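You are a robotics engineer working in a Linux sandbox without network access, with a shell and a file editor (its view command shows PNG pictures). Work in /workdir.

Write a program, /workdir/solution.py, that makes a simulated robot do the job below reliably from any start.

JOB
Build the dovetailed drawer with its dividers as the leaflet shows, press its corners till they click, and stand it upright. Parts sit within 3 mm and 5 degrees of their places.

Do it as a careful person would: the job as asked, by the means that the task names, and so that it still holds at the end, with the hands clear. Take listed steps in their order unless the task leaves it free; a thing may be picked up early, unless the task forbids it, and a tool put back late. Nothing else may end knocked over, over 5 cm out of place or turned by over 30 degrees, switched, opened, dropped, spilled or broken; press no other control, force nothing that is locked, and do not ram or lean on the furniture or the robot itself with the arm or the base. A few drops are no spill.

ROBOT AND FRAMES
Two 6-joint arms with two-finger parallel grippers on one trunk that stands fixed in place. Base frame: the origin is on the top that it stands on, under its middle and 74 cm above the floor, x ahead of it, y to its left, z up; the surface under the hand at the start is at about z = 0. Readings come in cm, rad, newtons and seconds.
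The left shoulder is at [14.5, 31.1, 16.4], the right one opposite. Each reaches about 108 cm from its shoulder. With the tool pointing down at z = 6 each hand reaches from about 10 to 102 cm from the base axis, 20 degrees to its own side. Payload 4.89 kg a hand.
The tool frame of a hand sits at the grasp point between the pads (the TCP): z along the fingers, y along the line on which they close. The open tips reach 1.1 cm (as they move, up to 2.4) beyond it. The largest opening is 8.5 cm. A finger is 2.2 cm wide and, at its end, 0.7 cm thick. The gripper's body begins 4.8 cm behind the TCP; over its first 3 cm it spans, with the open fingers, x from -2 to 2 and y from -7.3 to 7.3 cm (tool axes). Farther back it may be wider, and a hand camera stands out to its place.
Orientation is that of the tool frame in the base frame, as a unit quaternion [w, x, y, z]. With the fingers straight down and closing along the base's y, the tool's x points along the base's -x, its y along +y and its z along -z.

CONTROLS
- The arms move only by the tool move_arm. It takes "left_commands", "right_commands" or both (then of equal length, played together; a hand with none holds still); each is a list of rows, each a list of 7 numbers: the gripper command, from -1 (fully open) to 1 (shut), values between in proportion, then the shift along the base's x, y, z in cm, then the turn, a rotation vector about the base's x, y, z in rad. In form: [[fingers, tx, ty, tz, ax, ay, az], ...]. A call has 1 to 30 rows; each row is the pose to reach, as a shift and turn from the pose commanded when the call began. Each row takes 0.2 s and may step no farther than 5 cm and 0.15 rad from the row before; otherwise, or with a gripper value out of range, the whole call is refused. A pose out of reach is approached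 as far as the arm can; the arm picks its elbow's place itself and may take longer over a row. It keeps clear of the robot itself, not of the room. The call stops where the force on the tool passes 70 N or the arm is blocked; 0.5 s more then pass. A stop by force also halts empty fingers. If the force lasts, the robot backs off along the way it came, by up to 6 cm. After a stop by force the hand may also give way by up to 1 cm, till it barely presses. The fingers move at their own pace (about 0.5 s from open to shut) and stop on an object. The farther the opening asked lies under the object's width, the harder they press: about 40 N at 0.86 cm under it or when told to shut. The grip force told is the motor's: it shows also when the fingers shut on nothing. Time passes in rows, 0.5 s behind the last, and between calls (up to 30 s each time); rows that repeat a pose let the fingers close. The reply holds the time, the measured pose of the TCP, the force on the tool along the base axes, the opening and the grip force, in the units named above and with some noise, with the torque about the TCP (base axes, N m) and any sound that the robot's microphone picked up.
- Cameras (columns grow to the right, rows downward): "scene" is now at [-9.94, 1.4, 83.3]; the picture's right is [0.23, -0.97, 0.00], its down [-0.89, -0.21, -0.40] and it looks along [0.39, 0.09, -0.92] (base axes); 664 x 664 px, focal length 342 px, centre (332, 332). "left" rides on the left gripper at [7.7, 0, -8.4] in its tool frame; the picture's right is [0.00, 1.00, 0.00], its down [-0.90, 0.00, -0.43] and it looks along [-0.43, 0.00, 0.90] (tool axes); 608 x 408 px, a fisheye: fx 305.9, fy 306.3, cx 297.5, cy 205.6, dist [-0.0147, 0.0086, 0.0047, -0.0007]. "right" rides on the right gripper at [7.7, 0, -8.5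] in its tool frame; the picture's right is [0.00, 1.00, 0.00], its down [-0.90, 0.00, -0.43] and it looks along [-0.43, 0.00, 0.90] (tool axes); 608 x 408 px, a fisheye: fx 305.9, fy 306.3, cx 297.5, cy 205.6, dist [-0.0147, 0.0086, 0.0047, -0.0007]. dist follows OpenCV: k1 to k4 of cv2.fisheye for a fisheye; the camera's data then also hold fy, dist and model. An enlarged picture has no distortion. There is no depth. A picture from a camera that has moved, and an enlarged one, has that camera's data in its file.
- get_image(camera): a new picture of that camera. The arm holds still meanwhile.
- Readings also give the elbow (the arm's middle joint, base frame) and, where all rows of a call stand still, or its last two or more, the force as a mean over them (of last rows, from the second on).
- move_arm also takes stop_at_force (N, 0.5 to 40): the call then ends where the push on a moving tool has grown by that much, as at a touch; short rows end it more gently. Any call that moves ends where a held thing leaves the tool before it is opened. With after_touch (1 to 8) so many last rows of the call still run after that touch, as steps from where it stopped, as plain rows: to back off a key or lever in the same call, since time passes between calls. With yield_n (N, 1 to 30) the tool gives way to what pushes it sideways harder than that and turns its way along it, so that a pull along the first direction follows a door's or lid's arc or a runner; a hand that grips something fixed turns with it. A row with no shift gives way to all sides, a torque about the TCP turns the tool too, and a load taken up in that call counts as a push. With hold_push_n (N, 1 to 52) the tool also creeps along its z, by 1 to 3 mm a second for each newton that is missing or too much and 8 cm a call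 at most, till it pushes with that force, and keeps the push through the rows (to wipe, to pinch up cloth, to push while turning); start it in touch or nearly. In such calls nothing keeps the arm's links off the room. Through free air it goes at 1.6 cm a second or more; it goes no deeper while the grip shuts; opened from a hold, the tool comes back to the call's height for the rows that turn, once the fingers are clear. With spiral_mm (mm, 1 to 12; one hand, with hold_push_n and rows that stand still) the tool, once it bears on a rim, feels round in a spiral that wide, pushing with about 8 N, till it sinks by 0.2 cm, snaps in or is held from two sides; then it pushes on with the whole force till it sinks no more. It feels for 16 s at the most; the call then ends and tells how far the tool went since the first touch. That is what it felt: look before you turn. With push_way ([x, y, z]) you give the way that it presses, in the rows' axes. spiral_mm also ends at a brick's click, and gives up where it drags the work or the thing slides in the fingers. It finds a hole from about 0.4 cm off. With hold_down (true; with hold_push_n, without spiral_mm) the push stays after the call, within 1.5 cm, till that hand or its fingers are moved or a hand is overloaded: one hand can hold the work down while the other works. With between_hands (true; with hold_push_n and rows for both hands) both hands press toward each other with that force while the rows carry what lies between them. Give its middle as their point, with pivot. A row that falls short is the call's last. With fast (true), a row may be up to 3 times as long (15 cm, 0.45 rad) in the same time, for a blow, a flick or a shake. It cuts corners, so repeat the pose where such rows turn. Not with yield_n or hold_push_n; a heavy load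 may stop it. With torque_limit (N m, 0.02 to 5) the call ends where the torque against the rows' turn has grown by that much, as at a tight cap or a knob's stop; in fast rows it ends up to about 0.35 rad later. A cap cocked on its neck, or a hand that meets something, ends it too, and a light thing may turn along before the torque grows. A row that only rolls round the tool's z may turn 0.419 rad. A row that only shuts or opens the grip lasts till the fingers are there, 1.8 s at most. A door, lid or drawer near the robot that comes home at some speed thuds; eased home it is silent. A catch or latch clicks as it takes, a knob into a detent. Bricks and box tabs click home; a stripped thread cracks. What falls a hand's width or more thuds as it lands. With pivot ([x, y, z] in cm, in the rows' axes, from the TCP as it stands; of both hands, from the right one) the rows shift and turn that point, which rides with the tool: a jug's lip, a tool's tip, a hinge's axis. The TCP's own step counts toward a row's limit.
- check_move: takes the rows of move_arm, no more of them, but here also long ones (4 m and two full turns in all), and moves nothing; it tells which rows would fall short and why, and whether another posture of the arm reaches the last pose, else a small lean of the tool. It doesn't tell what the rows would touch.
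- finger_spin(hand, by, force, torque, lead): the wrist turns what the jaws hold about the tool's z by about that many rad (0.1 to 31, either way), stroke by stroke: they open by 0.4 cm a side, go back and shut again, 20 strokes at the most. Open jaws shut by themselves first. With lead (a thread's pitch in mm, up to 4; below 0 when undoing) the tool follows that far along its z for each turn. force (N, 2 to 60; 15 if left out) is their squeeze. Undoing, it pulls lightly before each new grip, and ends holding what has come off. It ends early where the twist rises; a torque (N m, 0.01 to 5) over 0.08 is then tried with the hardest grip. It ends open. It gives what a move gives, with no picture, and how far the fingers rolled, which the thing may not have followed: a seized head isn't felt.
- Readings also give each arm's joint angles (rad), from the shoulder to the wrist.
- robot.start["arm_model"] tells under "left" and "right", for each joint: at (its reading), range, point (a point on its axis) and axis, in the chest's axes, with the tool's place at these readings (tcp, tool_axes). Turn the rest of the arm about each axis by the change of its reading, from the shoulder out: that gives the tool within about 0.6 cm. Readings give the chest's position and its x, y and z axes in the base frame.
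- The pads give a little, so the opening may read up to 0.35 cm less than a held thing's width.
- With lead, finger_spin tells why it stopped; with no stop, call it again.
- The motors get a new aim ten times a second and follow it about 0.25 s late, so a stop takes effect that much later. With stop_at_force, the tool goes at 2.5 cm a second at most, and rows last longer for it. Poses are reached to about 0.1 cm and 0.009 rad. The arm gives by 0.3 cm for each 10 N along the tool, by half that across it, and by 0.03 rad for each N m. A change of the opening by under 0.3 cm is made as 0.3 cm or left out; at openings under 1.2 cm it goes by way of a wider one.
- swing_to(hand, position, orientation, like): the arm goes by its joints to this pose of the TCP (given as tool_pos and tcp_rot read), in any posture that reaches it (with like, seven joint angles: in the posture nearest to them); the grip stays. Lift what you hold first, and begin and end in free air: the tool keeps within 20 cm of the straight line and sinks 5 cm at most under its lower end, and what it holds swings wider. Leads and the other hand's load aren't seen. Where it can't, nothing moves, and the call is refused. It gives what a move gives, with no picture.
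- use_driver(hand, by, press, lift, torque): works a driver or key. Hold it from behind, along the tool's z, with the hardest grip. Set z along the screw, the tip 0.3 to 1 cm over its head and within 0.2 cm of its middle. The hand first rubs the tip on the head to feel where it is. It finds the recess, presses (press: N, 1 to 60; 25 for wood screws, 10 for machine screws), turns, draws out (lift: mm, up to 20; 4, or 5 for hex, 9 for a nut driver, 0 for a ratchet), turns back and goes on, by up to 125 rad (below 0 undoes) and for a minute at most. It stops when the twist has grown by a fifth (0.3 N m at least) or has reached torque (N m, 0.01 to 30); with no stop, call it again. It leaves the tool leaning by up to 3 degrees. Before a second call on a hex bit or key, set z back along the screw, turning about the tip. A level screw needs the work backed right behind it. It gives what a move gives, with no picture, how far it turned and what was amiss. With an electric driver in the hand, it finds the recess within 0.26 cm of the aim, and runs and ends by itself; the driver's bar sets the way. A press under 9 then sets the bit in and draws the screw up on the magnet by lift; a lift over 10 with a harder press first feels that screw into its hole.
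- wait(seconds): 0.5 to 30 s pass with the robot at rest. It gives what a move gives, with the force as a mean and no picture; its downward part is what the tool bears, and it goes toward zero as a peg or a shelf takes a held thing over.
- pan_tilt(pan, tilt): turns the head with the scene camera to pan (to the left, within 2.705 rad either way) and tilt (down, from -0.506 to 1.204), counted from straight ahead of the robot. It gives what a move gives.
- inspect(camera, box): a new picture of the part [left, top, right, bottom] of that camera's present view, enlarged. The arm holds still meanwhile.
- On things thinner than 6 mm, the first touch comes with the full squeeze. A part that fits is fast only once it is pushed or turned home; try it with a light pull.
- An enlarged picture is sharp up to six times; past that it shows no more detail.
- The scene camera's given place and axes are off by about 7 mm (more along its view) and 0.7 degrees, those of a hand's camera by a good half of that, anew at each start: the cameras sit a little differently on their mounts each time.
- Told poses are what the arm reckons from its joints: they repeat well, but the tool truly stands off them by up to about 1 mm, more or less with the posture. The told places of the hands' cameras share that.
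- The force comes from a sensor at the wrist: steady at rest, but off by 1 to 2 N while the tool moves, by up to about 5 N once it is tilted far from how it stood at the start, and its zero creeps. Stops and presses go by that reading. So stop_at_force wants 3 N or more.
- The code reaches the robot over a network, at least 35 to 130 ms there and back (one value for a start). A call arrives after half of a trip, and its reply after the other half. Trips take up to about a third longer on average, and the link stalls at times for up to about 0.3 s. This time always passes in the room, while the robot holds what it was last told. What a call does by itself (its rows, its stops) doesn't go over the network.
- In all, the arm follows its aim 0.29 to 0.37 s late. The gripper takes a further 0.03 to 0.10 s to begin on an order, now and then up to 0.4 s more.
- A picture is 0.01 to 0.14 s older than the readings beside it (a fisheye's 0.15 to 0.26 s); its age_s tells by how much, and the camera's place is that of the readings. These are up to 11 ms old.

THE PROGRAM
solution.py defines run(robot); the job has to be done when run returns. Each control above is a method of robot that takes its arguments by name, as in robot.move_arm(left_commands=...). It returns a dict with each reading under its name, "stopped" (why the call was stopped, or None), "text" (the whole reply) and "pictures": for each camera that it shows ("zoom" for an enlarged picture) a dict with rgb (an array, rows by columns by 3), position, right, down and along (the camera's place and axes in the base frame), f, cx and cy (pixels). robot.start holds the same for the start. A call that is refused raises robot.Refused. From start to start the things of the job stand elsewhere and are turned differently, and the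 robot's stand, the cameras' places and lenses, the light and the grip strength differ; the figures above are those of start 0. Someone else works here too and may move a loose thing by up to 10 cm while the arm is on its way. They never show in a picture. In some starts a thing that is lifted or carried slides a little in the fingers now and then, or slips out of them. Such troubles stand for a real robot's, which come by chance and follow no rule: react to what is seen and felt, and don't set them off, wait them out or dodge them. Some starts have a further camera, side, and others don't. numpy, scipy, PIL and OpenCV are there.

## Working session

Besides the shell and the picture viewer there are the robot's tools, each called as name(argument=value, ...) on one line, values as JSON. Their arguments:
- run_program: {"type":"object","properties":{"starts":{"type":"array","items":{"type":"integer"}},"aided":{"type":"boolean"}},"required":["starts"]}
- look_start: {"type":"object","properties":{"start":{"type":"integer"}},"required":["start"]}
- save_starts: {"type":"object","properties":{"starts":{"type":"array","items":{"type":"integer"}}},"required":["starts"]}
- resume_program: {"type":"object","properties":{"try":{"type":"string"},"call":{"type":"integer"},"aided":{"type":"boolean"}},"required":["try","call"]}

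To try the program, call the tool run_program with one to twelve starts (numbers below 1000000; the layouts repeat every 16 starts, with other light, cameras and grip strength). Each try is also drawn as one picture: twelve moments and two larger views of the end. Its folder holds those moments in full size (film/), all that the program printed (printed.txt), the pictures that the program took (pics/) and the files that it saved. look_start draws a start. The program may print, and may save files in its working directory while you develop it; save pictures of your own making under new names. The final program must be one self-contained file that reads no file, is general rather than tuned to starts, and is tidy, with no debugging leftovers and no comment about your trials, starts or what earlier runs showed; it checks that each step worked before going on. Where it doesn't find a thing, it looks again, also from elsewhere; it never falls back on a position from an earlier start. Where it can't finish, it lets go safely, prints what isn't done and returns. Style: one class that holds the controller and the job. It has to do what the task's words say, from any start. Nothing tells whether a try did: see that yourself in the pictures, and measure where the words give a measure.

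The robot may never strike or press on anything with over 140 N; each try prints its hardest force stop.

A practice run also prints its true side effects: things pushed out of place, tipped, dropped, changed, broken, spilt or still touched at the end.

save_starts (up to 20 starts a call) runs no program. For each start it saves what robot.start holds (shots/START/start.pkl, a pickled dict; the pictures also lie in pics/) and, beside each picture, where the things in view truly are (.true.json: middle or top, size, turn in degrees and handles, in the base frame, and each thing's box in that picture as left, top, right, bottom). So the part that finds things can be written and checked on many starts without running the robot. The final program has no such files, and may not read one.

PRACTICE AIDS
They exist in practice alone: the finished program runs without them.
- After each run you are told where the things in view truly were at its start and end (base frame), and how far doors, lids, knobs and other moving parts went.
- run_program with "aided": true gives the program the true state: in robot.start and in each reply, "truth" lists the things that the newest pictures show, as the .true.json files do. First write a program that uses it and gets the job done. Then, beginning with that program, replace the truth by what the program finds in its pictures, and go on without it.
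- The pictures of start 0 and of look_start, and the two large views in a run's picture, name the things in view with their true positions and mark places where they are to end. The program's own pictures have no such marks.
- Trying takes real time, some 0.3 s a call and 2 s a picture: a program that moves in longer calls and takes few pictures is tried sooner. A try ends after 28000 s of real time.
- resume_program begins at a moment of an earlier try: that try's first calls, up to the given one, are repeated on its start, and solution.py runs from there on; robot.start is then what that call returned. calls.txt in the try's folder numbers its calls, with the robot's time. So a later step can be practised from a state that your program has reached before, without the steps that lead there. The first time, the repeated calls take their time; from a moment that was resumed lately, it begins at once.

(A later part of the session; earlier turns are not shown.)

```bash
        for _, tool in sorted(choices, key=lambda choice: choice[0])[:8]:
            path = self.route(hand, tool, 80)
            if path:
                self.play(hand, path)
                return True
        return False

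    def overview(self, place):
        """A view from above of the table around a place, by the nearer free hand; none if neither gets there."""
        place = np.r_[place[:2], 0]
        for hand in sorted(HANDS, key=lambda hand: np.linalg.norm(self.arms[hand].base - place)):
            if not self.held[hand]:
                self.park(OTHER[hand])
                if self.vantage(hand, place + block((-11, 0, 11), (-11, 0, 11), [0]), Z[None], (46, 50), self.things()):
                    return [self.view(hand, place + block((-20, 20), (-20, 20), [0]), 0)]
        return []

    def inside_mat(self, points):
        """How far the points lie inside the mat's outline."""
        return -(self.mat[:, :2] @ np.atleast_2d(points)[:, :2].T + self.mat[:, 2:]).max(0)

    def grounded(self, body):
        """The lift that sets a body on the mat or on the bare table."""
        return shift(z=0.2 * (self.inside_mat(centre(body))[0] > 0) - apply(body.pose, body.shape.points)[:, 2].min())

    def group(self, part):
        """The part with all that shares a holder with it."""
        return [other for other in self.parts.values() if other is part or part.stand and other.stand == part.stand]

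    def locate(self, part, views):
        """Moves a part and its group to where the views show them best; True if that is sure."""
        group = self.group(part)
        whole, known, best, found = together(group), self.things(*group), 0, SAME
        for place, view in candidates(views, whole, known):
            guess = Record(shape=whole.shape, pose=place)
            far = max(np.linalg.norm(centre(guess) - view.pose[:3, 3]) / 45, 1)
            search([view], guess, lattice((E[0], 0.6 * far, 0.2), (E[1], 0.6 * far, 0.2), (E[5], 0.06, 0.02)), blur=0.25)
            probes = [Record(shape=body.shape, pose=guess.pose @ body.pose, doubt=[0.5 * far] * 3 + [0.02] * 3)
                      for body in group]
            fit([view], probes, known, far * np.array([0.5, 0.3, 0.2, 0.15]))
            merit = np.mean([probe.share * framed(view, apply(probe.pose, probe.shape.points)).mean() for probe in probes])
            if merit > best:
                best, found = merit, self.grounded(guess) @ guess.pose
        for body in group:
            body.pose, body.merit, body.lost = found @ body.pose, best, best < min(body.sure for body in group)
        return not part.lost

    def find(self, part, views=()):
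        """Looks for a part in the views, then from above where it seems to be, then from other places."""
        if views and self.locate(part, views):
            return
        guess = centre(part)
        places = sorted(block((26, 48), range(-48, 73, 24), [0]), key=lambda place: np.linalg.norm(place - guess))
        if not any(self.locate(part, self.overview(place)) for place in [guess] + places):
            raise Trouble(f"the {part.name} is nowhere to be seen")

    def survey(self):
        """Finds the mat by the head camera, and all the things around it by the hands' cameras."""
        for hand in HANDS:
            self.move(hand, shift(z=max(0, 36 - self.aim[hand][2, 3])) @ self.aim[hand], 2.5)
        for hand in HANDS:
            self.park(hand)
        for pan in (0.0, 0.4, -0.4, None):
            scene = make_view(self.robot.get_image(camera="scene")["pictures"]["scene"], Record(pose=SAME), 0.01)
            outline = green_sheet(scene)
            if outline is not None:
                break
            if pan is None:
                raise Trouble("the mat is nowhere to be seen")
            self.read(self.robot.pan_tilt(pan=pan, tilt=1.15))
        middle = np.r_[(outline.min(0) + outline.max(0)) / 2, 0]
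        box = project(scene, middle + block((16, 50), (-40, 40), (0, 28)))
        box = np.clip([box.min(0), box.max(0)], 0, scene.mask.shape[::-1]).astype(int).ravel().tolist()
        behind = make_view(self.robot.inspect(camera="scene", box=box)["pictures"]["zoom"], scene.mount, 0.01)
        views = self.overview(middle + 50 * Y) + self.overview(middle + 25 * Y)
        for view in self.overview(middle):
            views.append(view)
            outline = next(sheet for sheet in (green_sheet(view), outline) if sheet is not None)
        self.mat = ConvexHull(outline).equations
        views += self.overview(middle + (-6, -30, 0)) + self.overview(middle + (17, -32, 0))
        leaflet = self.parts["leaflet"]
        self.find(leaflet, [behind])
        behind.stance.doubt = stance_doubt(1)
        refit(views + [behind], leaflet, (), (1.8, 1.2, 0.7, 0.4), 2)
        for name in ("left side", "back", "rack", "right side", "front", "holder"):
            self.find(self.parts[name], views)
        front, back = self.parts["front"], self.parts["back"]
        if front.pose[:3, 1] @ back.pose[:3, 1] < 0:
            # Face down, the front shows no groove; the two walls lie the same way round.
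            front.pose = slid(front, centre(front), 180)
        self.unseen = Record(shape=bulk([block((10, 80), (-120, 120), (0, 28))]), pose=shift(x=centre(leaflet)[0]))

    def calibrate(self, hand):
        """Finds how the camera truly sits on the hand, from several views of the left side."""
        side, camera, views = self.drawer, self.cameras[hand], []
        if side.lost:
            self.find(side)
        self.park(OTHER[hand])
        self.fingers(hand, 8.5)
        before = side.pose
        for dx, dy, yaw in ((0, 0, -80), (0, 0, 80), (0, 0, 0), (-4, 10, 0), (2, -10, 0), (4, 6, -50), (4, -6, 50)):
            path = len(views) < 5 and self.route(hand, tool_pose(centre(side) + (dx, dy, 21.5), yaw), 80)
            if path:
                self.play(hand, path)
                view, probe = self.view(hand, corners(side), 25), Record(shape=side.shape, pose=side.pose)
                search([view], probe, lattice((E[0], 2, 0.25), (E[1], 2, 0.25), (E[2], 1, 0.5), (E[5], 0.06, 0.02)), blur=0.3)
                view.stance.pose, view.stance.doubt = side.pose @ inverse(probe.pose) @ view.stance.pose, stance_doubt(0.02)
                views.append(view)
        refit(views, side, (), (0.35, 0.25, 0.15, 0.1, 0.06), 2, mounts=[camera])
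        if len(views) < 3 or side.share < side.sure:
            side.pose, side.lost, camera.pose = before, True, SAME
            raise Trouble(f"the {hand} camera could not be calibrated")

    def spot(self, hand, part, wide=True):
        """Pins a resting part down by one picture from where the hand is; it is lost if it is not about there."""
        group, along = self.group(part), lengthwise(part)
        before, whole = [body.pose for body in group], together(group)
        view = self.view(hand, corners(whole if wide else part), 30)
        ways = np.r_[along, 0, 0, 0], np.r_[np.cross(Z, along), 0, 0, 0], E[5]
        if wide:
            search([view], whole, lattice(*zip(ways, (9, 1.8, 0.09), (0.3, 0.3, 0.03))), self.things(*group), 0.3)
            for body in group:
                body.pose = whole.pose @ body.pose
        search([view], part, lattice(*zip(ways, (1.2, 0.5, 0.03), (0.1, 0.1, 0.01))), self.things(), 0.12)
        refit([view], part, self.things(), (0.25, 0.15, 0.1, 0.06))
        if part.share < 0.75 * part.sure or part.seen < 30:
            for body, place in zip(group, before):
                body.pose, body.lost = place, True
            raise Trouble(f"the {part.name} is not where it was")

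    def look(self, hand, part, watched, close):
        """Measures how the held part lies to the drawer, and so how it has slid in the fingers."""
        drawer, views = self.drawer, []
        height = self.misfit(part)[:, 2].mean()
        keys = apply(shift(z=height) @ drawer.pose @ part.seat, part.keys)
        cubes = [key + block(*[(-3, 3) if close else (-5, 5)] * 3) for key in keys]
        for side, spread in ((hand, 0.02), (OTHER[hand], 0.12))[:1 + watched]:
            mine = [self.view(side, points, 5) for points in (cubes if close else [np.vstack(cubes)])]
            for view in mine:
                view.stance = mine[0].stance
                view.stance.doubt = stance_doubt(spread)
            views += mine
        before, results = drawer.pose, []
        if not close:
            search(views, drawer, lattice((E[0], 1.2, 0.15), (E[1], 1.2, 0.15), (E[5], 0.06, 0.015)), self.things(), 0.2)
        refit(views, drawer, self.things(), (0.3, 0.2, 0.12), 0.3)
        x, y, z = self.tool(hand)[:3, :3].T
        slides = np.r_[x, 0, 0, 0], np.r_[z, 0, 0, 0], np.r_[np.cross(y, centre(part) - self.tool(hand)[:3, 3]), y]
        starts = [(part.pose, drawer.pose)]
        search(views, part, lattice(*zip(slides, (2, 2, 0.3), (0.2, 0.2, 0.02))), [drawer], 0.25)
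        search(views, part, lattice(*zip(slides, (0.3, 0.3, 0.03), (0.06, 0.06, 0.006))), [drawer], 0.08)
        part.doubt = [0.3, 0.08, 0.3, 0.008, 0.04, 0.008]
        for part.pose, drawer.pose in starts + [(part.pose, drawer.pose)]:
            part.told = part.pose
            fit(views, [part, drawer], self.things())
            results.append((part.share, part.pose, drawer.pose))
        _, part.pose, drawer.pose = max(results, key=lambda result: result[0])
        part.told = part.pose
        fit(views, [part, drawer], self.things(), (0.07, 0.05))
        if drawer.share < 0.4:
            drawer.pose, drawer.lost = before, True
        if drawer.lost or part.share < 0.35:
            part.pose = self.tool(hand) @ part.grip
            raise Trouble(f"the {'drawer' if drawer.lost else part.name} is not where it should be")
        part.grip = inverse(self.tool(hand)) @ part.pose
E
cat > src/f_handling.py <<'E'
    # ------------------------------------------------------------ handling

    def plan(self, part, base, others, leans=(0, 15, 30, 45), offsets=(0, 1.5, 3, 5), chance=0.0):
        """The best hand, grip and seat for bringing a part into a drawer that has the pose `base`."""
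        along, options = lengthwise(part), []
        point = np.r_[centre(part)[:2], apply(part.pose, part.shape.points)[:, 2].max() - part.bite]
        for way, lean, offset in itertools.product((along, -along), plus_minus(leans), plus_minus(offsets)):
            grasp = pinch(point + offset * way, heading(way), lean, part.width)
            grip = inverse(grasp) @ part.pose
            for hand, seat in itertools.product(HANDS, part.seats):
                tools = grasp, base @ seat @ inverse(grip)
                cost = 0.15 * abs(offset) + chance * self.dice.random() + sum(
                    2 * (1 + tool[2, 2]) + np.linalg.norm(tool[:2, 3] - self.arms[hand].base[:2]) / 100 for tool in tools)
                if tools[1][2, 2] < -0.5:
                    options.append((cost + 0.05 * np.linalg.norm(difference(*tools)[3:]), hand, grip, seat, tools))
        best = Record(value=-np.inf, spare=-np.inf)
        parked = {hand: [self.arm_body(OTHER[hand], self.parking(OTHER[hand])), self.unseen] for hand in HANDS}
        for cost, hand, grip, seat, (grasp, place) in sorted(options, key=lambda option: option[0]):
            spare, itself = 2.0, [Record(shape=part.shape, pose=part.pose)]
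            for tool in (grasp, place, shift(z=10) @ grasp, shift(z=part.ready + 3) @ place):
                if spare > 0.2 and spare - cost > best.value:
                    spare = min(spare, self.room(hand, tool, parked[hand] + others, part.opening, handled=itself, deft=3))
                itself = []
            if spare > 0.2 and spare - cost > best.value:
                best = Record(value=spare - cost, spare=spare, hand=hand, grip=grip, seat=seat)
        return best

    def fetch(self, part, base):
        """Picks a part up, unless it is in a hand already, and tells which hand has it."""
        for hand in HANDS:
            if self.held[hand] is part:
                return hand
        if part.lost:
            self.find(part)
        plan = self.plan(part, base, self.things(part), chance=0.2 * part.tries)
        part.tries += 1
        if plan.spare < 0:
            raise Trouble(f"there is no room to take the {part.name}")
        hand, before = plan.hand, centre(part)

        def grasp(height):
            return shift(z=height) @ part.pose @ inverse(plan.grip)

        self.park(OTHER[hand])
        self.fingers(hand, part.opening)
        self.travel(hand, grasp(10))
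        self.spot(hand, part)
        if np.linalg.norm(centre(part) - before) > 3:
            raise Trouble(f"the {part.name} has been moved")
        self.move(hand, grasp(part.bite + 2))
        self.spot(hand, part, wide=False)
        self.move(hand, grasp(0), 0.4, guard=6)
        if self.tool(hand)[2, 3] > grasp(0.35)[2, 3]:
            raise Trouble(f"the fingers did not get round the {part.name}")
        self.fingers(hand, 0)
        if not part.width / 2 < self.opening(hand) < part.width + 0.3:
            self.fingers(hand, part.opening)
            raise Trouble(f"the fingers did not get hold of the {part.name}")
        part.grip, part.seat, part.origin = squeezed(inverse(self.tool(hand)) @ part.pose, part.shape), plan.seat, part.pose
        self.held[hand] = part
        self.move(hand, shift(z=6) @ self.aim[hand], 0.7)
        part.stand = None
        return hand

    def release(self, hand, opening):
        self.held[hand] = None
        self.move(hand, self.tool(hand), 0.3)
        self.fingers(hand, opening)
        self.move(hand, self.aim[hand] @ shift(z=-6))

    def misfit(self, part, height=0.0):
        """How far a part's key points are from their places, or from this height above them."""
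        return apply(part.pose, part.keys) - apply(shift(z=height) @ self.drawer.pose @ part.seat, part.keys)

    def come_down(self, hand, goal):
        """Reaches the goal with every joint coming from the same side, so that their friction tells alike."""
        arm = self.arms[hand]
        joints, above = (joints_for(arm, tool) for tool in (goal, shift(z=1) @ goal))
        if joints is None or above is None:
            raise Trouble(f"the {hand} arm is at the end of its reach")
        start = posture(arm, above + np.where(above < joints - 0.002, -1, 1) * [0.005, 0, 0, 0.008, 0.012, 0.016])[0]
        self.play(hand, between(self.aim[hand], start, 0.7) + [start] + between(start, goal, 0.3) + [goal] * 2)

    def align(self, hand, part, watched):
        """Brings the held part right over its seat, till a close look agrees."""
        for close in (False, True, True, True, True):
            self.look(hand, part, watched, close)
            settled = close and abs(self.misfit(part, part.ready)).max() < 0.3
            for _ in range(5):
                error = abs(self.misfit(part, part.ready))
                if (error <= (0.04, 0.04, 0.15)).all():
                    break
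                step = difference(part.pose, shift(z=part.ready) @ self.drawer.pose @ part.seat, part.shape.middle)
                goal = moved(part.pose, step * (1 if error.max() > 0.15 else 0.7), part.shape.middle)
                self.come_down(hand, goal @ inverse(part.pose) @ self.aim[hand])
            if settled:
                return
        raise Trouble(f"the {part.name} does not come into line")

    def sink(self, hand, part):
        """Lowers the held part into its seat; where it catches, it feels round in a small circle."""
        catches = 0
        while catches < 3:
            height, top = self.misfit(part)[:, 2].mean(), self.aim[hand]
            mouth, home = shift(z=-min(1.2, height)) @ top, shift(z=-height - 0.3) @ top
            self.play(hand, between(top, mouth, 0.12) + between(mouth, home, 0.25), guard=4 + catches)
            left = self.misfit(part)[:, 2].mean()
            if left < 0.28:
                return
            catches = catches + 1 if left > height - 0.6 else 0
            here, radius = shift(z=-0.1) @ self.aim[hand], 0.07 + 0.04 * catches
            self.play(hand, [spin(Z, 45 * k, here[:3, 3]) @ shift(x=radius) @ spin(Z, -45 * k, here[:3, 3]) @ here
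                             for k in range(12)] + [here])
        raise Trouble(f"the {part.name} does not go in")

    def press(self, hand, force, clicks=np.inf):
        """Pushes straight down in small steps, till the force or this count of clicks is reached."""
        rest = self.force(hand)
        for _ in range(16):
            push = self.force(hand) - rest
            if push[2] > force or self.clicks >= clicks:
                return
            self.move(hand, shift(0.012 * push[0], 0.012 * push[1], -0.2) @ self.aim[hand], 0.1)
E
cat > src/g_job.py <<'E'
    # ------------------------------------------------------------ the job

    def tipping(self, standing, others):
        """How well the drawer can be laid on its underside from this pose, held by its back, and by which hand."""
        floor = np.c_[apply(standing, FOOTPRINT), np.zeros(len(FOOTPRINT))]
        spare = min([2.0, self.inside_mat(apply(standing, (0, -WIDTH / 2, 0)))[0] - 5, gap(floor, POLE).min() - 4]
                    + [clearance(floor, body).min() - 1 for body in others])
        tools = [standing @ TIPPING_GRASP @ shift(z=-8)] + [standing @ spin(X, angle) @ TIPPING_GRASP for angle in (0, 45, 90)]
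        tools.append(tools[-1] @ shift(z=-6))
        rooms = {hand: min(self.room(hand, tool, others + [self.unseen], 3.5) for tool in tools) if spare > -1 else spare
                 for hand in HANDS}
        hand = max(HANDS, key=lambda hand: min(rooms[hand], 2) - np.linalg.norm(self.arms[hand].base - tools[2][:3, 3]) / 100)
        return min(spare, rooms[hand]), hand

    def choose_site(self):
        """The pose on the mat for the left side that leaves the most room to build the drawer and tip it over."""
        side, back, front = self.drawer, self.parts["back"], self.parts["front"]
        frame, rest = union([(side.shape, SAME), (back.shape, SAME)]), self.things(side, back, front)
        middle = min(block(range(10, 60), range(-40, 41), [0]), key=lambda place: -self.inside_mat(place)[0])
        level, sites = Record(shape=side.shape, pose=shift(z=0.2)), [(-0.2, side.pose)]
        for yaw, dx, dy in itertools.product(range(-70, 71, 10), range(-8, 9, 2), range(-10, 11, 2)):
            site = slid(level, middle + (dx, dy, 0.7), yaw)
            sites.append((0.003 * abs(yaw) + 0.03 * np.linalg.norm(apply(site, (0, -WIDTH / 2, 0)) - middle), site))
        best, self.site = -np.inf, None
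        for cost, site in sorted(sites, key=lambda option: option[0]):
            spare = 2.0 if self.inside_mat(apply(site, side.shape.box)).min() > 0.5 else -np.inf
            for test in (lambda: self.tipping(site, rest)[0],
                         lambda: self.plan(front, site, rest + [Record(shape=frame, pose=site)], [45], [0]).spare,
                         lambda: self.plan(back, site, rest + [front, Record(shape=side.shape, pose=site)], [45], [0]).spare):
                if spare - cost > best:
                    spare = min(spare, test())
            if spare - cost > best:
                best, self.site = spare - cost, site
        if self.site is None:
            raise Trouble("there is no room on the mat to build the drawer")

    def lay_side(self):
        side = self.drawer
        if side.lost:
            self.find(side)
        if self.site is None:
            self.choose_site()
        if self.site is not side.pose:
            hand = self.fetch(side, self.site)
            self.travel(hand, shift(z=3.5) @ self.site @ inverse(side.grip))
            self.move(hand, shift(z=-0.3) @ self.site @ inverse(side.grip), 0.3, guard=5)
            self.release(hand, 8.5)
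            side.pose = self.site
            self.spot(hand, side)
            if abs(apply(side.pose, side.shape.box) - apply(self.site, side.shape.box)).max() > 2:
                raise Trouble("the left side is not where it was laid")

    def fit_in(self, name):
        """Brings a part over its seat while the other hand watches, and pushes it home."""
        part, drawer, clicks = self.parts[name], self.drawer, self.clicks
        if drawer.lost:
            self.find(drawer)
        hand = self.fetch(part, drawer.pose)
        seated = drawer.pose @ part.seat
        ready, tool = shift(z=part.ready) @ seated, seated @ inverse(part.grip)
        self.travel(hand, shift(z=part.ready + 3) @ tool)
        watched = self.vantage(OTHER[hand], apply(ready, part.keys), part.sights @ ready[:3, :3].T, (19, 23, 28, 34),
                               [part, drawer], [tool, shift(z=part.ready / 2) @ tool, tool @ shift(z=-6)])
        self.align(hand, part, watched)
        self.sink(hand, part)
        self.press(hand, *((50, clicks + 1) if name in ("back", "front") else (8,)))
        if self.clicks == clicks:
            self.move(hand, self.tool(hand), 0.3)
            self.look(hand, part, watched, False)
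            if abs(self.misfit(part)).max() > 0.3:
                raise Trouble(f"the {name} does not sit in its place")
        self.members.append((self.parts.pop(name).shape, part.seat))
        drawer.name, drawer.shape, drawer.sure = "drawer", union(self.members), 0.5
        self.release(hand, part.opening + 0.5 * (part.width > 1))

    def press_corners(self):
        """Presses each end of the right side, and through its wall the corner below, till all four have clicked."""
        drawer = self.drawer
        if drawer.lost:
            self.find(drawer)
        for force, x in itertools.product((50, 60), (8.2, -8.2)):
            if self.clicks >= 4:
                return
            options = [(hand, pinch((x, HEIGHT / 2, WIDTH), yaw, 0, 0)) for hand in HANDS for yaw in (0, 180, 90, -90)]
            hand, tool = max(options, key=lambda option: min(
                3, self.room(option[0], drawer.pose @ option[1], self.things(drawer), 0, handled=[drawer]))
                - np.linalg.norm(difference(self.aim[option[0]], drawer.pose @ option[1]) * [1, 1, 1, 9, 9, 9]) / 100)
            self.park(OTHER[hand])
            self.travel(hand, shift(z=7) @ drawer.pose @ tool)
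            self.spot(hand, drawer)
            self.fingers(hand, 0)
            self.move(hand, shift(z=0.8) @ drawer.pose @ tool)
            if not self.move(hand, shift(z=-0.7) @ drawer.pose @ tool, 0.15, guard=5):
                raise Trouble("the fingers missed the corner")
            self.press(hand, force, 4)
            self.move(hand, shift(z=5) @ drawer.pose @ tool, 0.5)
            self.fingers(hand, 8.5)

    def stand_upright(self):
        """Takes the drawer by its back and tips it over its lower edge, after carrying it clear if need be."""
        drawer = self.drawer
        if drawer.lost:
            self.find(drawer)
        if drawer.pose[2, 1] > 0.9:
            return
        others = self.things(drawer)
        offset = max(block(range(-12, 13, 3), range(-12, 13, 3), [0]), key=lambda offset: min(
            self.tipping(pose(offset) @ drawer.pose, others)[0], 0.5) - 0.02 * np.linalg.norm(offset))
        spare, hand = self.tipping(pose(offset) @ drawer.pose, others)
        if spare < -0.5:
            raise Trouble("there is no room to tip the drawer over")
        self.park(OTHER[hand])
        self.fingers(hand, 3.5)
        self.travel(hand, drawer.pose @ TIPPING_GRASP @ shift(z=-8))
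        self.spot(hand, drawer)
        self.move(hand, drawer.pose @ TIPPING_GRASP @ shift(z=-4))
        if self.move(hand, drawer.pose @ TIPPING_GRASP, 0.4, guard=6):
            raise Trouble("the fingers did not get round the back")
        self.fingers(hand, 0)
        if abs(self.opening(hand) - BACK.thick) > 0.35:
            self.fingers(hand, 3.5)
            raise Trouble("the fingers did not get hold of the back")
        drawer.grip, drawer.width, drawer.origin = inverse(self.tool(hand)) @ drawer.pose, BACK.thick, drawer.pose
        self.held[hand] = drawer
        standing, lift, angle = pose(offset) @ drawer.pose, 0.1, 0
        if offset.any():
            self.move(hand, shift(z=1.2) @ self.aim[hand], 0.3)
            self.move(hand, pose(offset) @ self.aim[hand], 0.5, guard=15)
            self.move(hand, standing @ inverse(drawer.grip), 0.2, guard=8)
        while angle < 90:
            goal = shift(z=lift) @ standing @ spin(X, angle + 15) @ inverse(drawer.grip)
            if not self.move(hand, goal, 0.8, guard=12):
                angle += 15
            elif lift < 0.8:
                lift += 0.15
            else:
                raise Trouble("the drawer does not tip over")
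        self.move(hand, shift(z=-lift - 0.1) @ self.aim[hand], 0.1, guard=6)
        self.release(hand, 3.5)
        drawer.pose = standing @ spin(X, 90)
        self.check_drawer()

    def check_drawer(self):
        """Sees from above that the drawer, with all that is in it so far, stands as it should."""
        if not self.locate(self.drawer, self.overview(centre(self.drawer))):
            raise Trouble("the drawer does not stand as it should")

    def recover(self):
        """Backs the hands away from the work; a held part stays in the hand."""
        for hand, part in self.held.items():
            self.aim[hand] = self.tool(hand)
            if part is self.drawer and len(self.members) > 1:
                self.release(hand, 3.5)
                part.lost = True
            elif part:
                lowest = apply(part.pose, part.shape.points)[:, 2].min()
                top = apply(self.drawer.pose, self.drawer.shape.points)[:, 2].max() if part is not self.drawer else 0
                self.move(hand, shift(z=np.clip(min(top, part.ready + 20) + 3 - lowest, 0, part.ready + 3)) @ self.aim[hand], 0.5, guard=20)
            elif self.aim[hand][2, 3] < 25 and self.room(hand, self.aim[hand] @ shift(z=-6), [], 8.5) > 0:
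                self.move(hand, self.aim[hand] @ shift(z=-6), 0.5, guard=15)

    def let_go(self):
        """Sets down what is still held where it came from, and takes the hands away."""
        for hand, part in self.held.items():
            if part:
                self.park(OTHER[hand])
                self.travel(hand, shift(z=6) @ part.origin @ inverse(part.grip))
                self.move(hand, shift(z=-0.3) @ part.origin @ inverse(part.grip), 0.3, guard=5)
                self.release(hand, part.opening)
        for hand in sorted(HANDS, key=lambda hand: -self.aim[hand][2, 3]):
            self.park(hand)

    def persist(self, step, *arguments):
        """Tries a step till it works; False if it does not."""
        for attempt in range(6):
            try:
                if attempt:
                    self.recover()
                step(*arguments)
                return True
            except (Trouble, self.robot.Refused) as trouble:
                print(f"{self.now['clock']:.0f} s: {trouble}")
        return False

    def build(self):
        steps = [("find the parts", self.survey)]
        steps += [(f"calibrate the {hand} camera", self.calibrate, hand) for hand in HANDS[::-1]]
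        steps += [("lay the left side on the mat", self.lay_side)]
        steps += [(f"fit the {name}", self.fit_in, name) for name in ("back", "front", "bottom", "right side")]
        steps += [("press the corners", self.press_corners), ("stand the drawer upright", self.stand_upright)]
        steps += [(f"fit the {name}", self.fit_in, name) for name in self.parts if "divider" in name]
        steps += [("check the drawer", self.check_drawer)]
        while steps and self.persist(*steps[0][1:]):
            steps.pop(0)
        undone = [step[0] for step in steps] + ["make all four corners click"] * (self.clicks < 4)
        undone += ["take the hands away"] * (not self.persist(self.let_go))
        print("Not done: " + "; ".join(undone) if undone else "The drawer is built and stands upright.")


def run(robot):
    DrawerBuilder(robot).build()
E
python3 - <<'E'
p='src/b_arm.py'; s=open(p).read()
s=s.replace('''def gripper_pieces(opening):''','''@functools.lru_cache(None)
def gripper(opening):''').replace('''block((-2, 2), (s * 0.5, s * 6.5), [-6.5])])]
    return pieces''','''block((-2, 2), (s * 0.5, s * 6.5), [-6.5])])]
    return bulk(pieces)''')
s=s.replace('''    return (np.linalg.norm(balls[:, None, :3] - others[:, :3], axis=2) - balls[:, 3:] - others[:, 3]).min()
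''','''    """For each ball, its gap to the nearest of the others."""
    return (np.linalg.norm(balls[:, None, :3] - others[:, :3], axis=2) - others[:, 3]).min(1) - balls[:, 3]


def clearance(balls, body):
    if hasattr(body, "balls"):
        return gap(balls, body.balls)
    return distance(body.shape, apply(inverse(body.pose), balls[:, :3])) - balls[:, 3]
''')
s=s.replace('''    """The tool pose whose fingertips, shut on this width, reach down to the point."""
    return shift(z=1.1 * abs(np.sin(np.radians(lean)))) @ tool_pose(point, yaw, lean) @ shift(z=-tip_reach(width))
''','''    """The tool pose whose fingertips, shut on this width, reach down to the point with their lower corners."""
    return tool_pose(point, yaw, lean) @ shift(x=-1.1 * np.clip(lean / 45, -1, 1), z=-tip_reach(width))


def squeezed(grip, shape):
    """A part's pose in the tool's frame once the pads have set it square and midway between them."""
    grip = turn(np.cross(grip[:3, 1] * np.sign(grip[1, 1]), Y)) @ grip
    return shift(y=-apply(grip, shape.middle)[1]) @ grip


def plus_minus(values):
    return sorted({sign * value for value in values for sign in (-1, 1)})
''')
open(p,'w').write(s)
p='src/a_geo.py'; s=open(p).read()
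s=s.replace("import itertools\n","import functools\nimport itertools\n")
s=s.replace('''def edge_maps(''','''def refit(views, body, scenery, radii, slide=0.5, mounts=()):
    """Fits a body that rests on the table: it may slide and turn there, but hardly rise or tilt."""
    upright = abs(body.pose[2, :3]) > 0.7
    body.told = body.pose
    body.doubt = np.r_[np.where(upright, 0.02, slide), np.where(upright, slide / 10, 0.015 if body.stand else 0.004)]
    fit(views, [body], scenery, radii, mounts)


def edge_maps(''')
s=s.replace('''        if not rows:
            for body in bodies:
                body.share, body.seen = 0.0, 0
            return
''','''        if not rows:
            for body in bodies:
                body.share, body.seen = 0.0, 0
            return
''')
s+='''

def together(bodies):
    """One body out of several."""
    return Record(shape=union([(body.shape, body.pose) for body in bodies]), pose=SAME)


def lengthwise(body):
    """The level direction in which a resting body is longest."""
    axis = body.pose[:3, (np.ptp(body.shape.box, axis=0) * (abs(body.pose[2, :3]) < 0.5)).argmax()]
    return unit(axis * [1, 1, 0])
'''
open(p,'w').write(s)
p='src/c_models.py'; s=open(p).read()
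s=s.replace('''    return {name: Record(**{"name": name, "stand": None, "lost": True, **vars(part)}) for name, part in parts.items()}''',
'''    return {name: Record(**{"name": name, "width": np.ptp(part.shape.box[:, 1]), "stand": None, "lost": True, "tries": 0,
                            "seats": [SAME], "ready": 1.4, **vars(part)}) for name, part in parts.items()}''')
s=s.replace("bite=kind.thick - 0.12, opening=6.8, seats=[SAME], ready=1.4,","bite=kind.thick - 0.12, opening=6.8,").replace("bite=0.88, opening=7.2, seats=[SAME], ready=1.4,","bite=0.88, opening=7.2,")
s=s.replace("    lengthwise, crosswise = shift(y=BOTTOM_Y + 0.2) @ spin(X, -90), shift(0, BOTTOM_Y + 0.2, WIDTH / 2) @ spin(X, -90)\n","    along = shift(y=BOTTOM_Y + 0.2) @ spin(X, -90)\n    across = shift(z=WIDTH / 2) @ along @ spin(Z, 90)\n").replace("@ lengthwise","@ along").replace("@ crosswise @ spin(Z, 90)","@ across")
s=s.replace('''

def side_pieces''','''TIPPING_GRASP = tool_pose((INSIDE + BACK.thick / 2, HEIGHT - 1.9, WIDTH / 2), -90, 45) @ shift(z=-tip_reach(BACK.thick))
FOOTPRINT = block(np.linspace(-INSIDE - 2.4, INSIDE + 1, 12), np.linspace(-WIDTH, HEIGHT, 12), [1])


def side_pieces''',1)
open(p,'w').write(s)
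E
python3 build.py; cd dev; python3 - <<'E'
from lab import *
P=make_parts()
for n,p in P.items(): print(n,len(p.shape.points),p.width,apply(p.pose,p.shape.points)[:,2].min(),apply(p.pose,p.shape.points)[:,2].max())
for lean in (-45,-15,0,15,30,45):
    T=pinch((0,0,0),0,lean,5.6); t=tip_reach(5.6); print(lean,apply(T,[(1.1,0,t),(-1.1,0,t)]).ravel())
E
```

```text
left side 431 5.6 0.0 1.0
back 494 5.6 0.0 1.0000000000000036
front 578 5.6 0.0 1.400000000000004
bottom 736 0.3999999999999999 0.9999999999999997 18.699999999999996
right side 431 5.6 0.0 1.0
first long divider 380 0.6 1.0 4.8
second long divider 380 0.6 1.0 4.8
first short divider 340 0.6 1.0 4.8
second short divider 340 0.6 1.0 4.8
rack 536 16.0 0.0 2.8
holder 352 8.0 0.0 3.4
leaflet 278 42.0 0.0 26.5
-45 [-1.56  0.    1.56  0.    0.    0.  ]
-15 [-1.42  0.    0.38  0.71  0.   -0.19]
0 [-1.1  0.   0.   1.1  0.   0. ]
15 [-0.71  0.   -0.19  1.42  0.    0.38]
30 [-0.32  0.   -0.18  1.59  0.    0.92]
45 [0.   0.   0.   1.56 0.   1.56]
```

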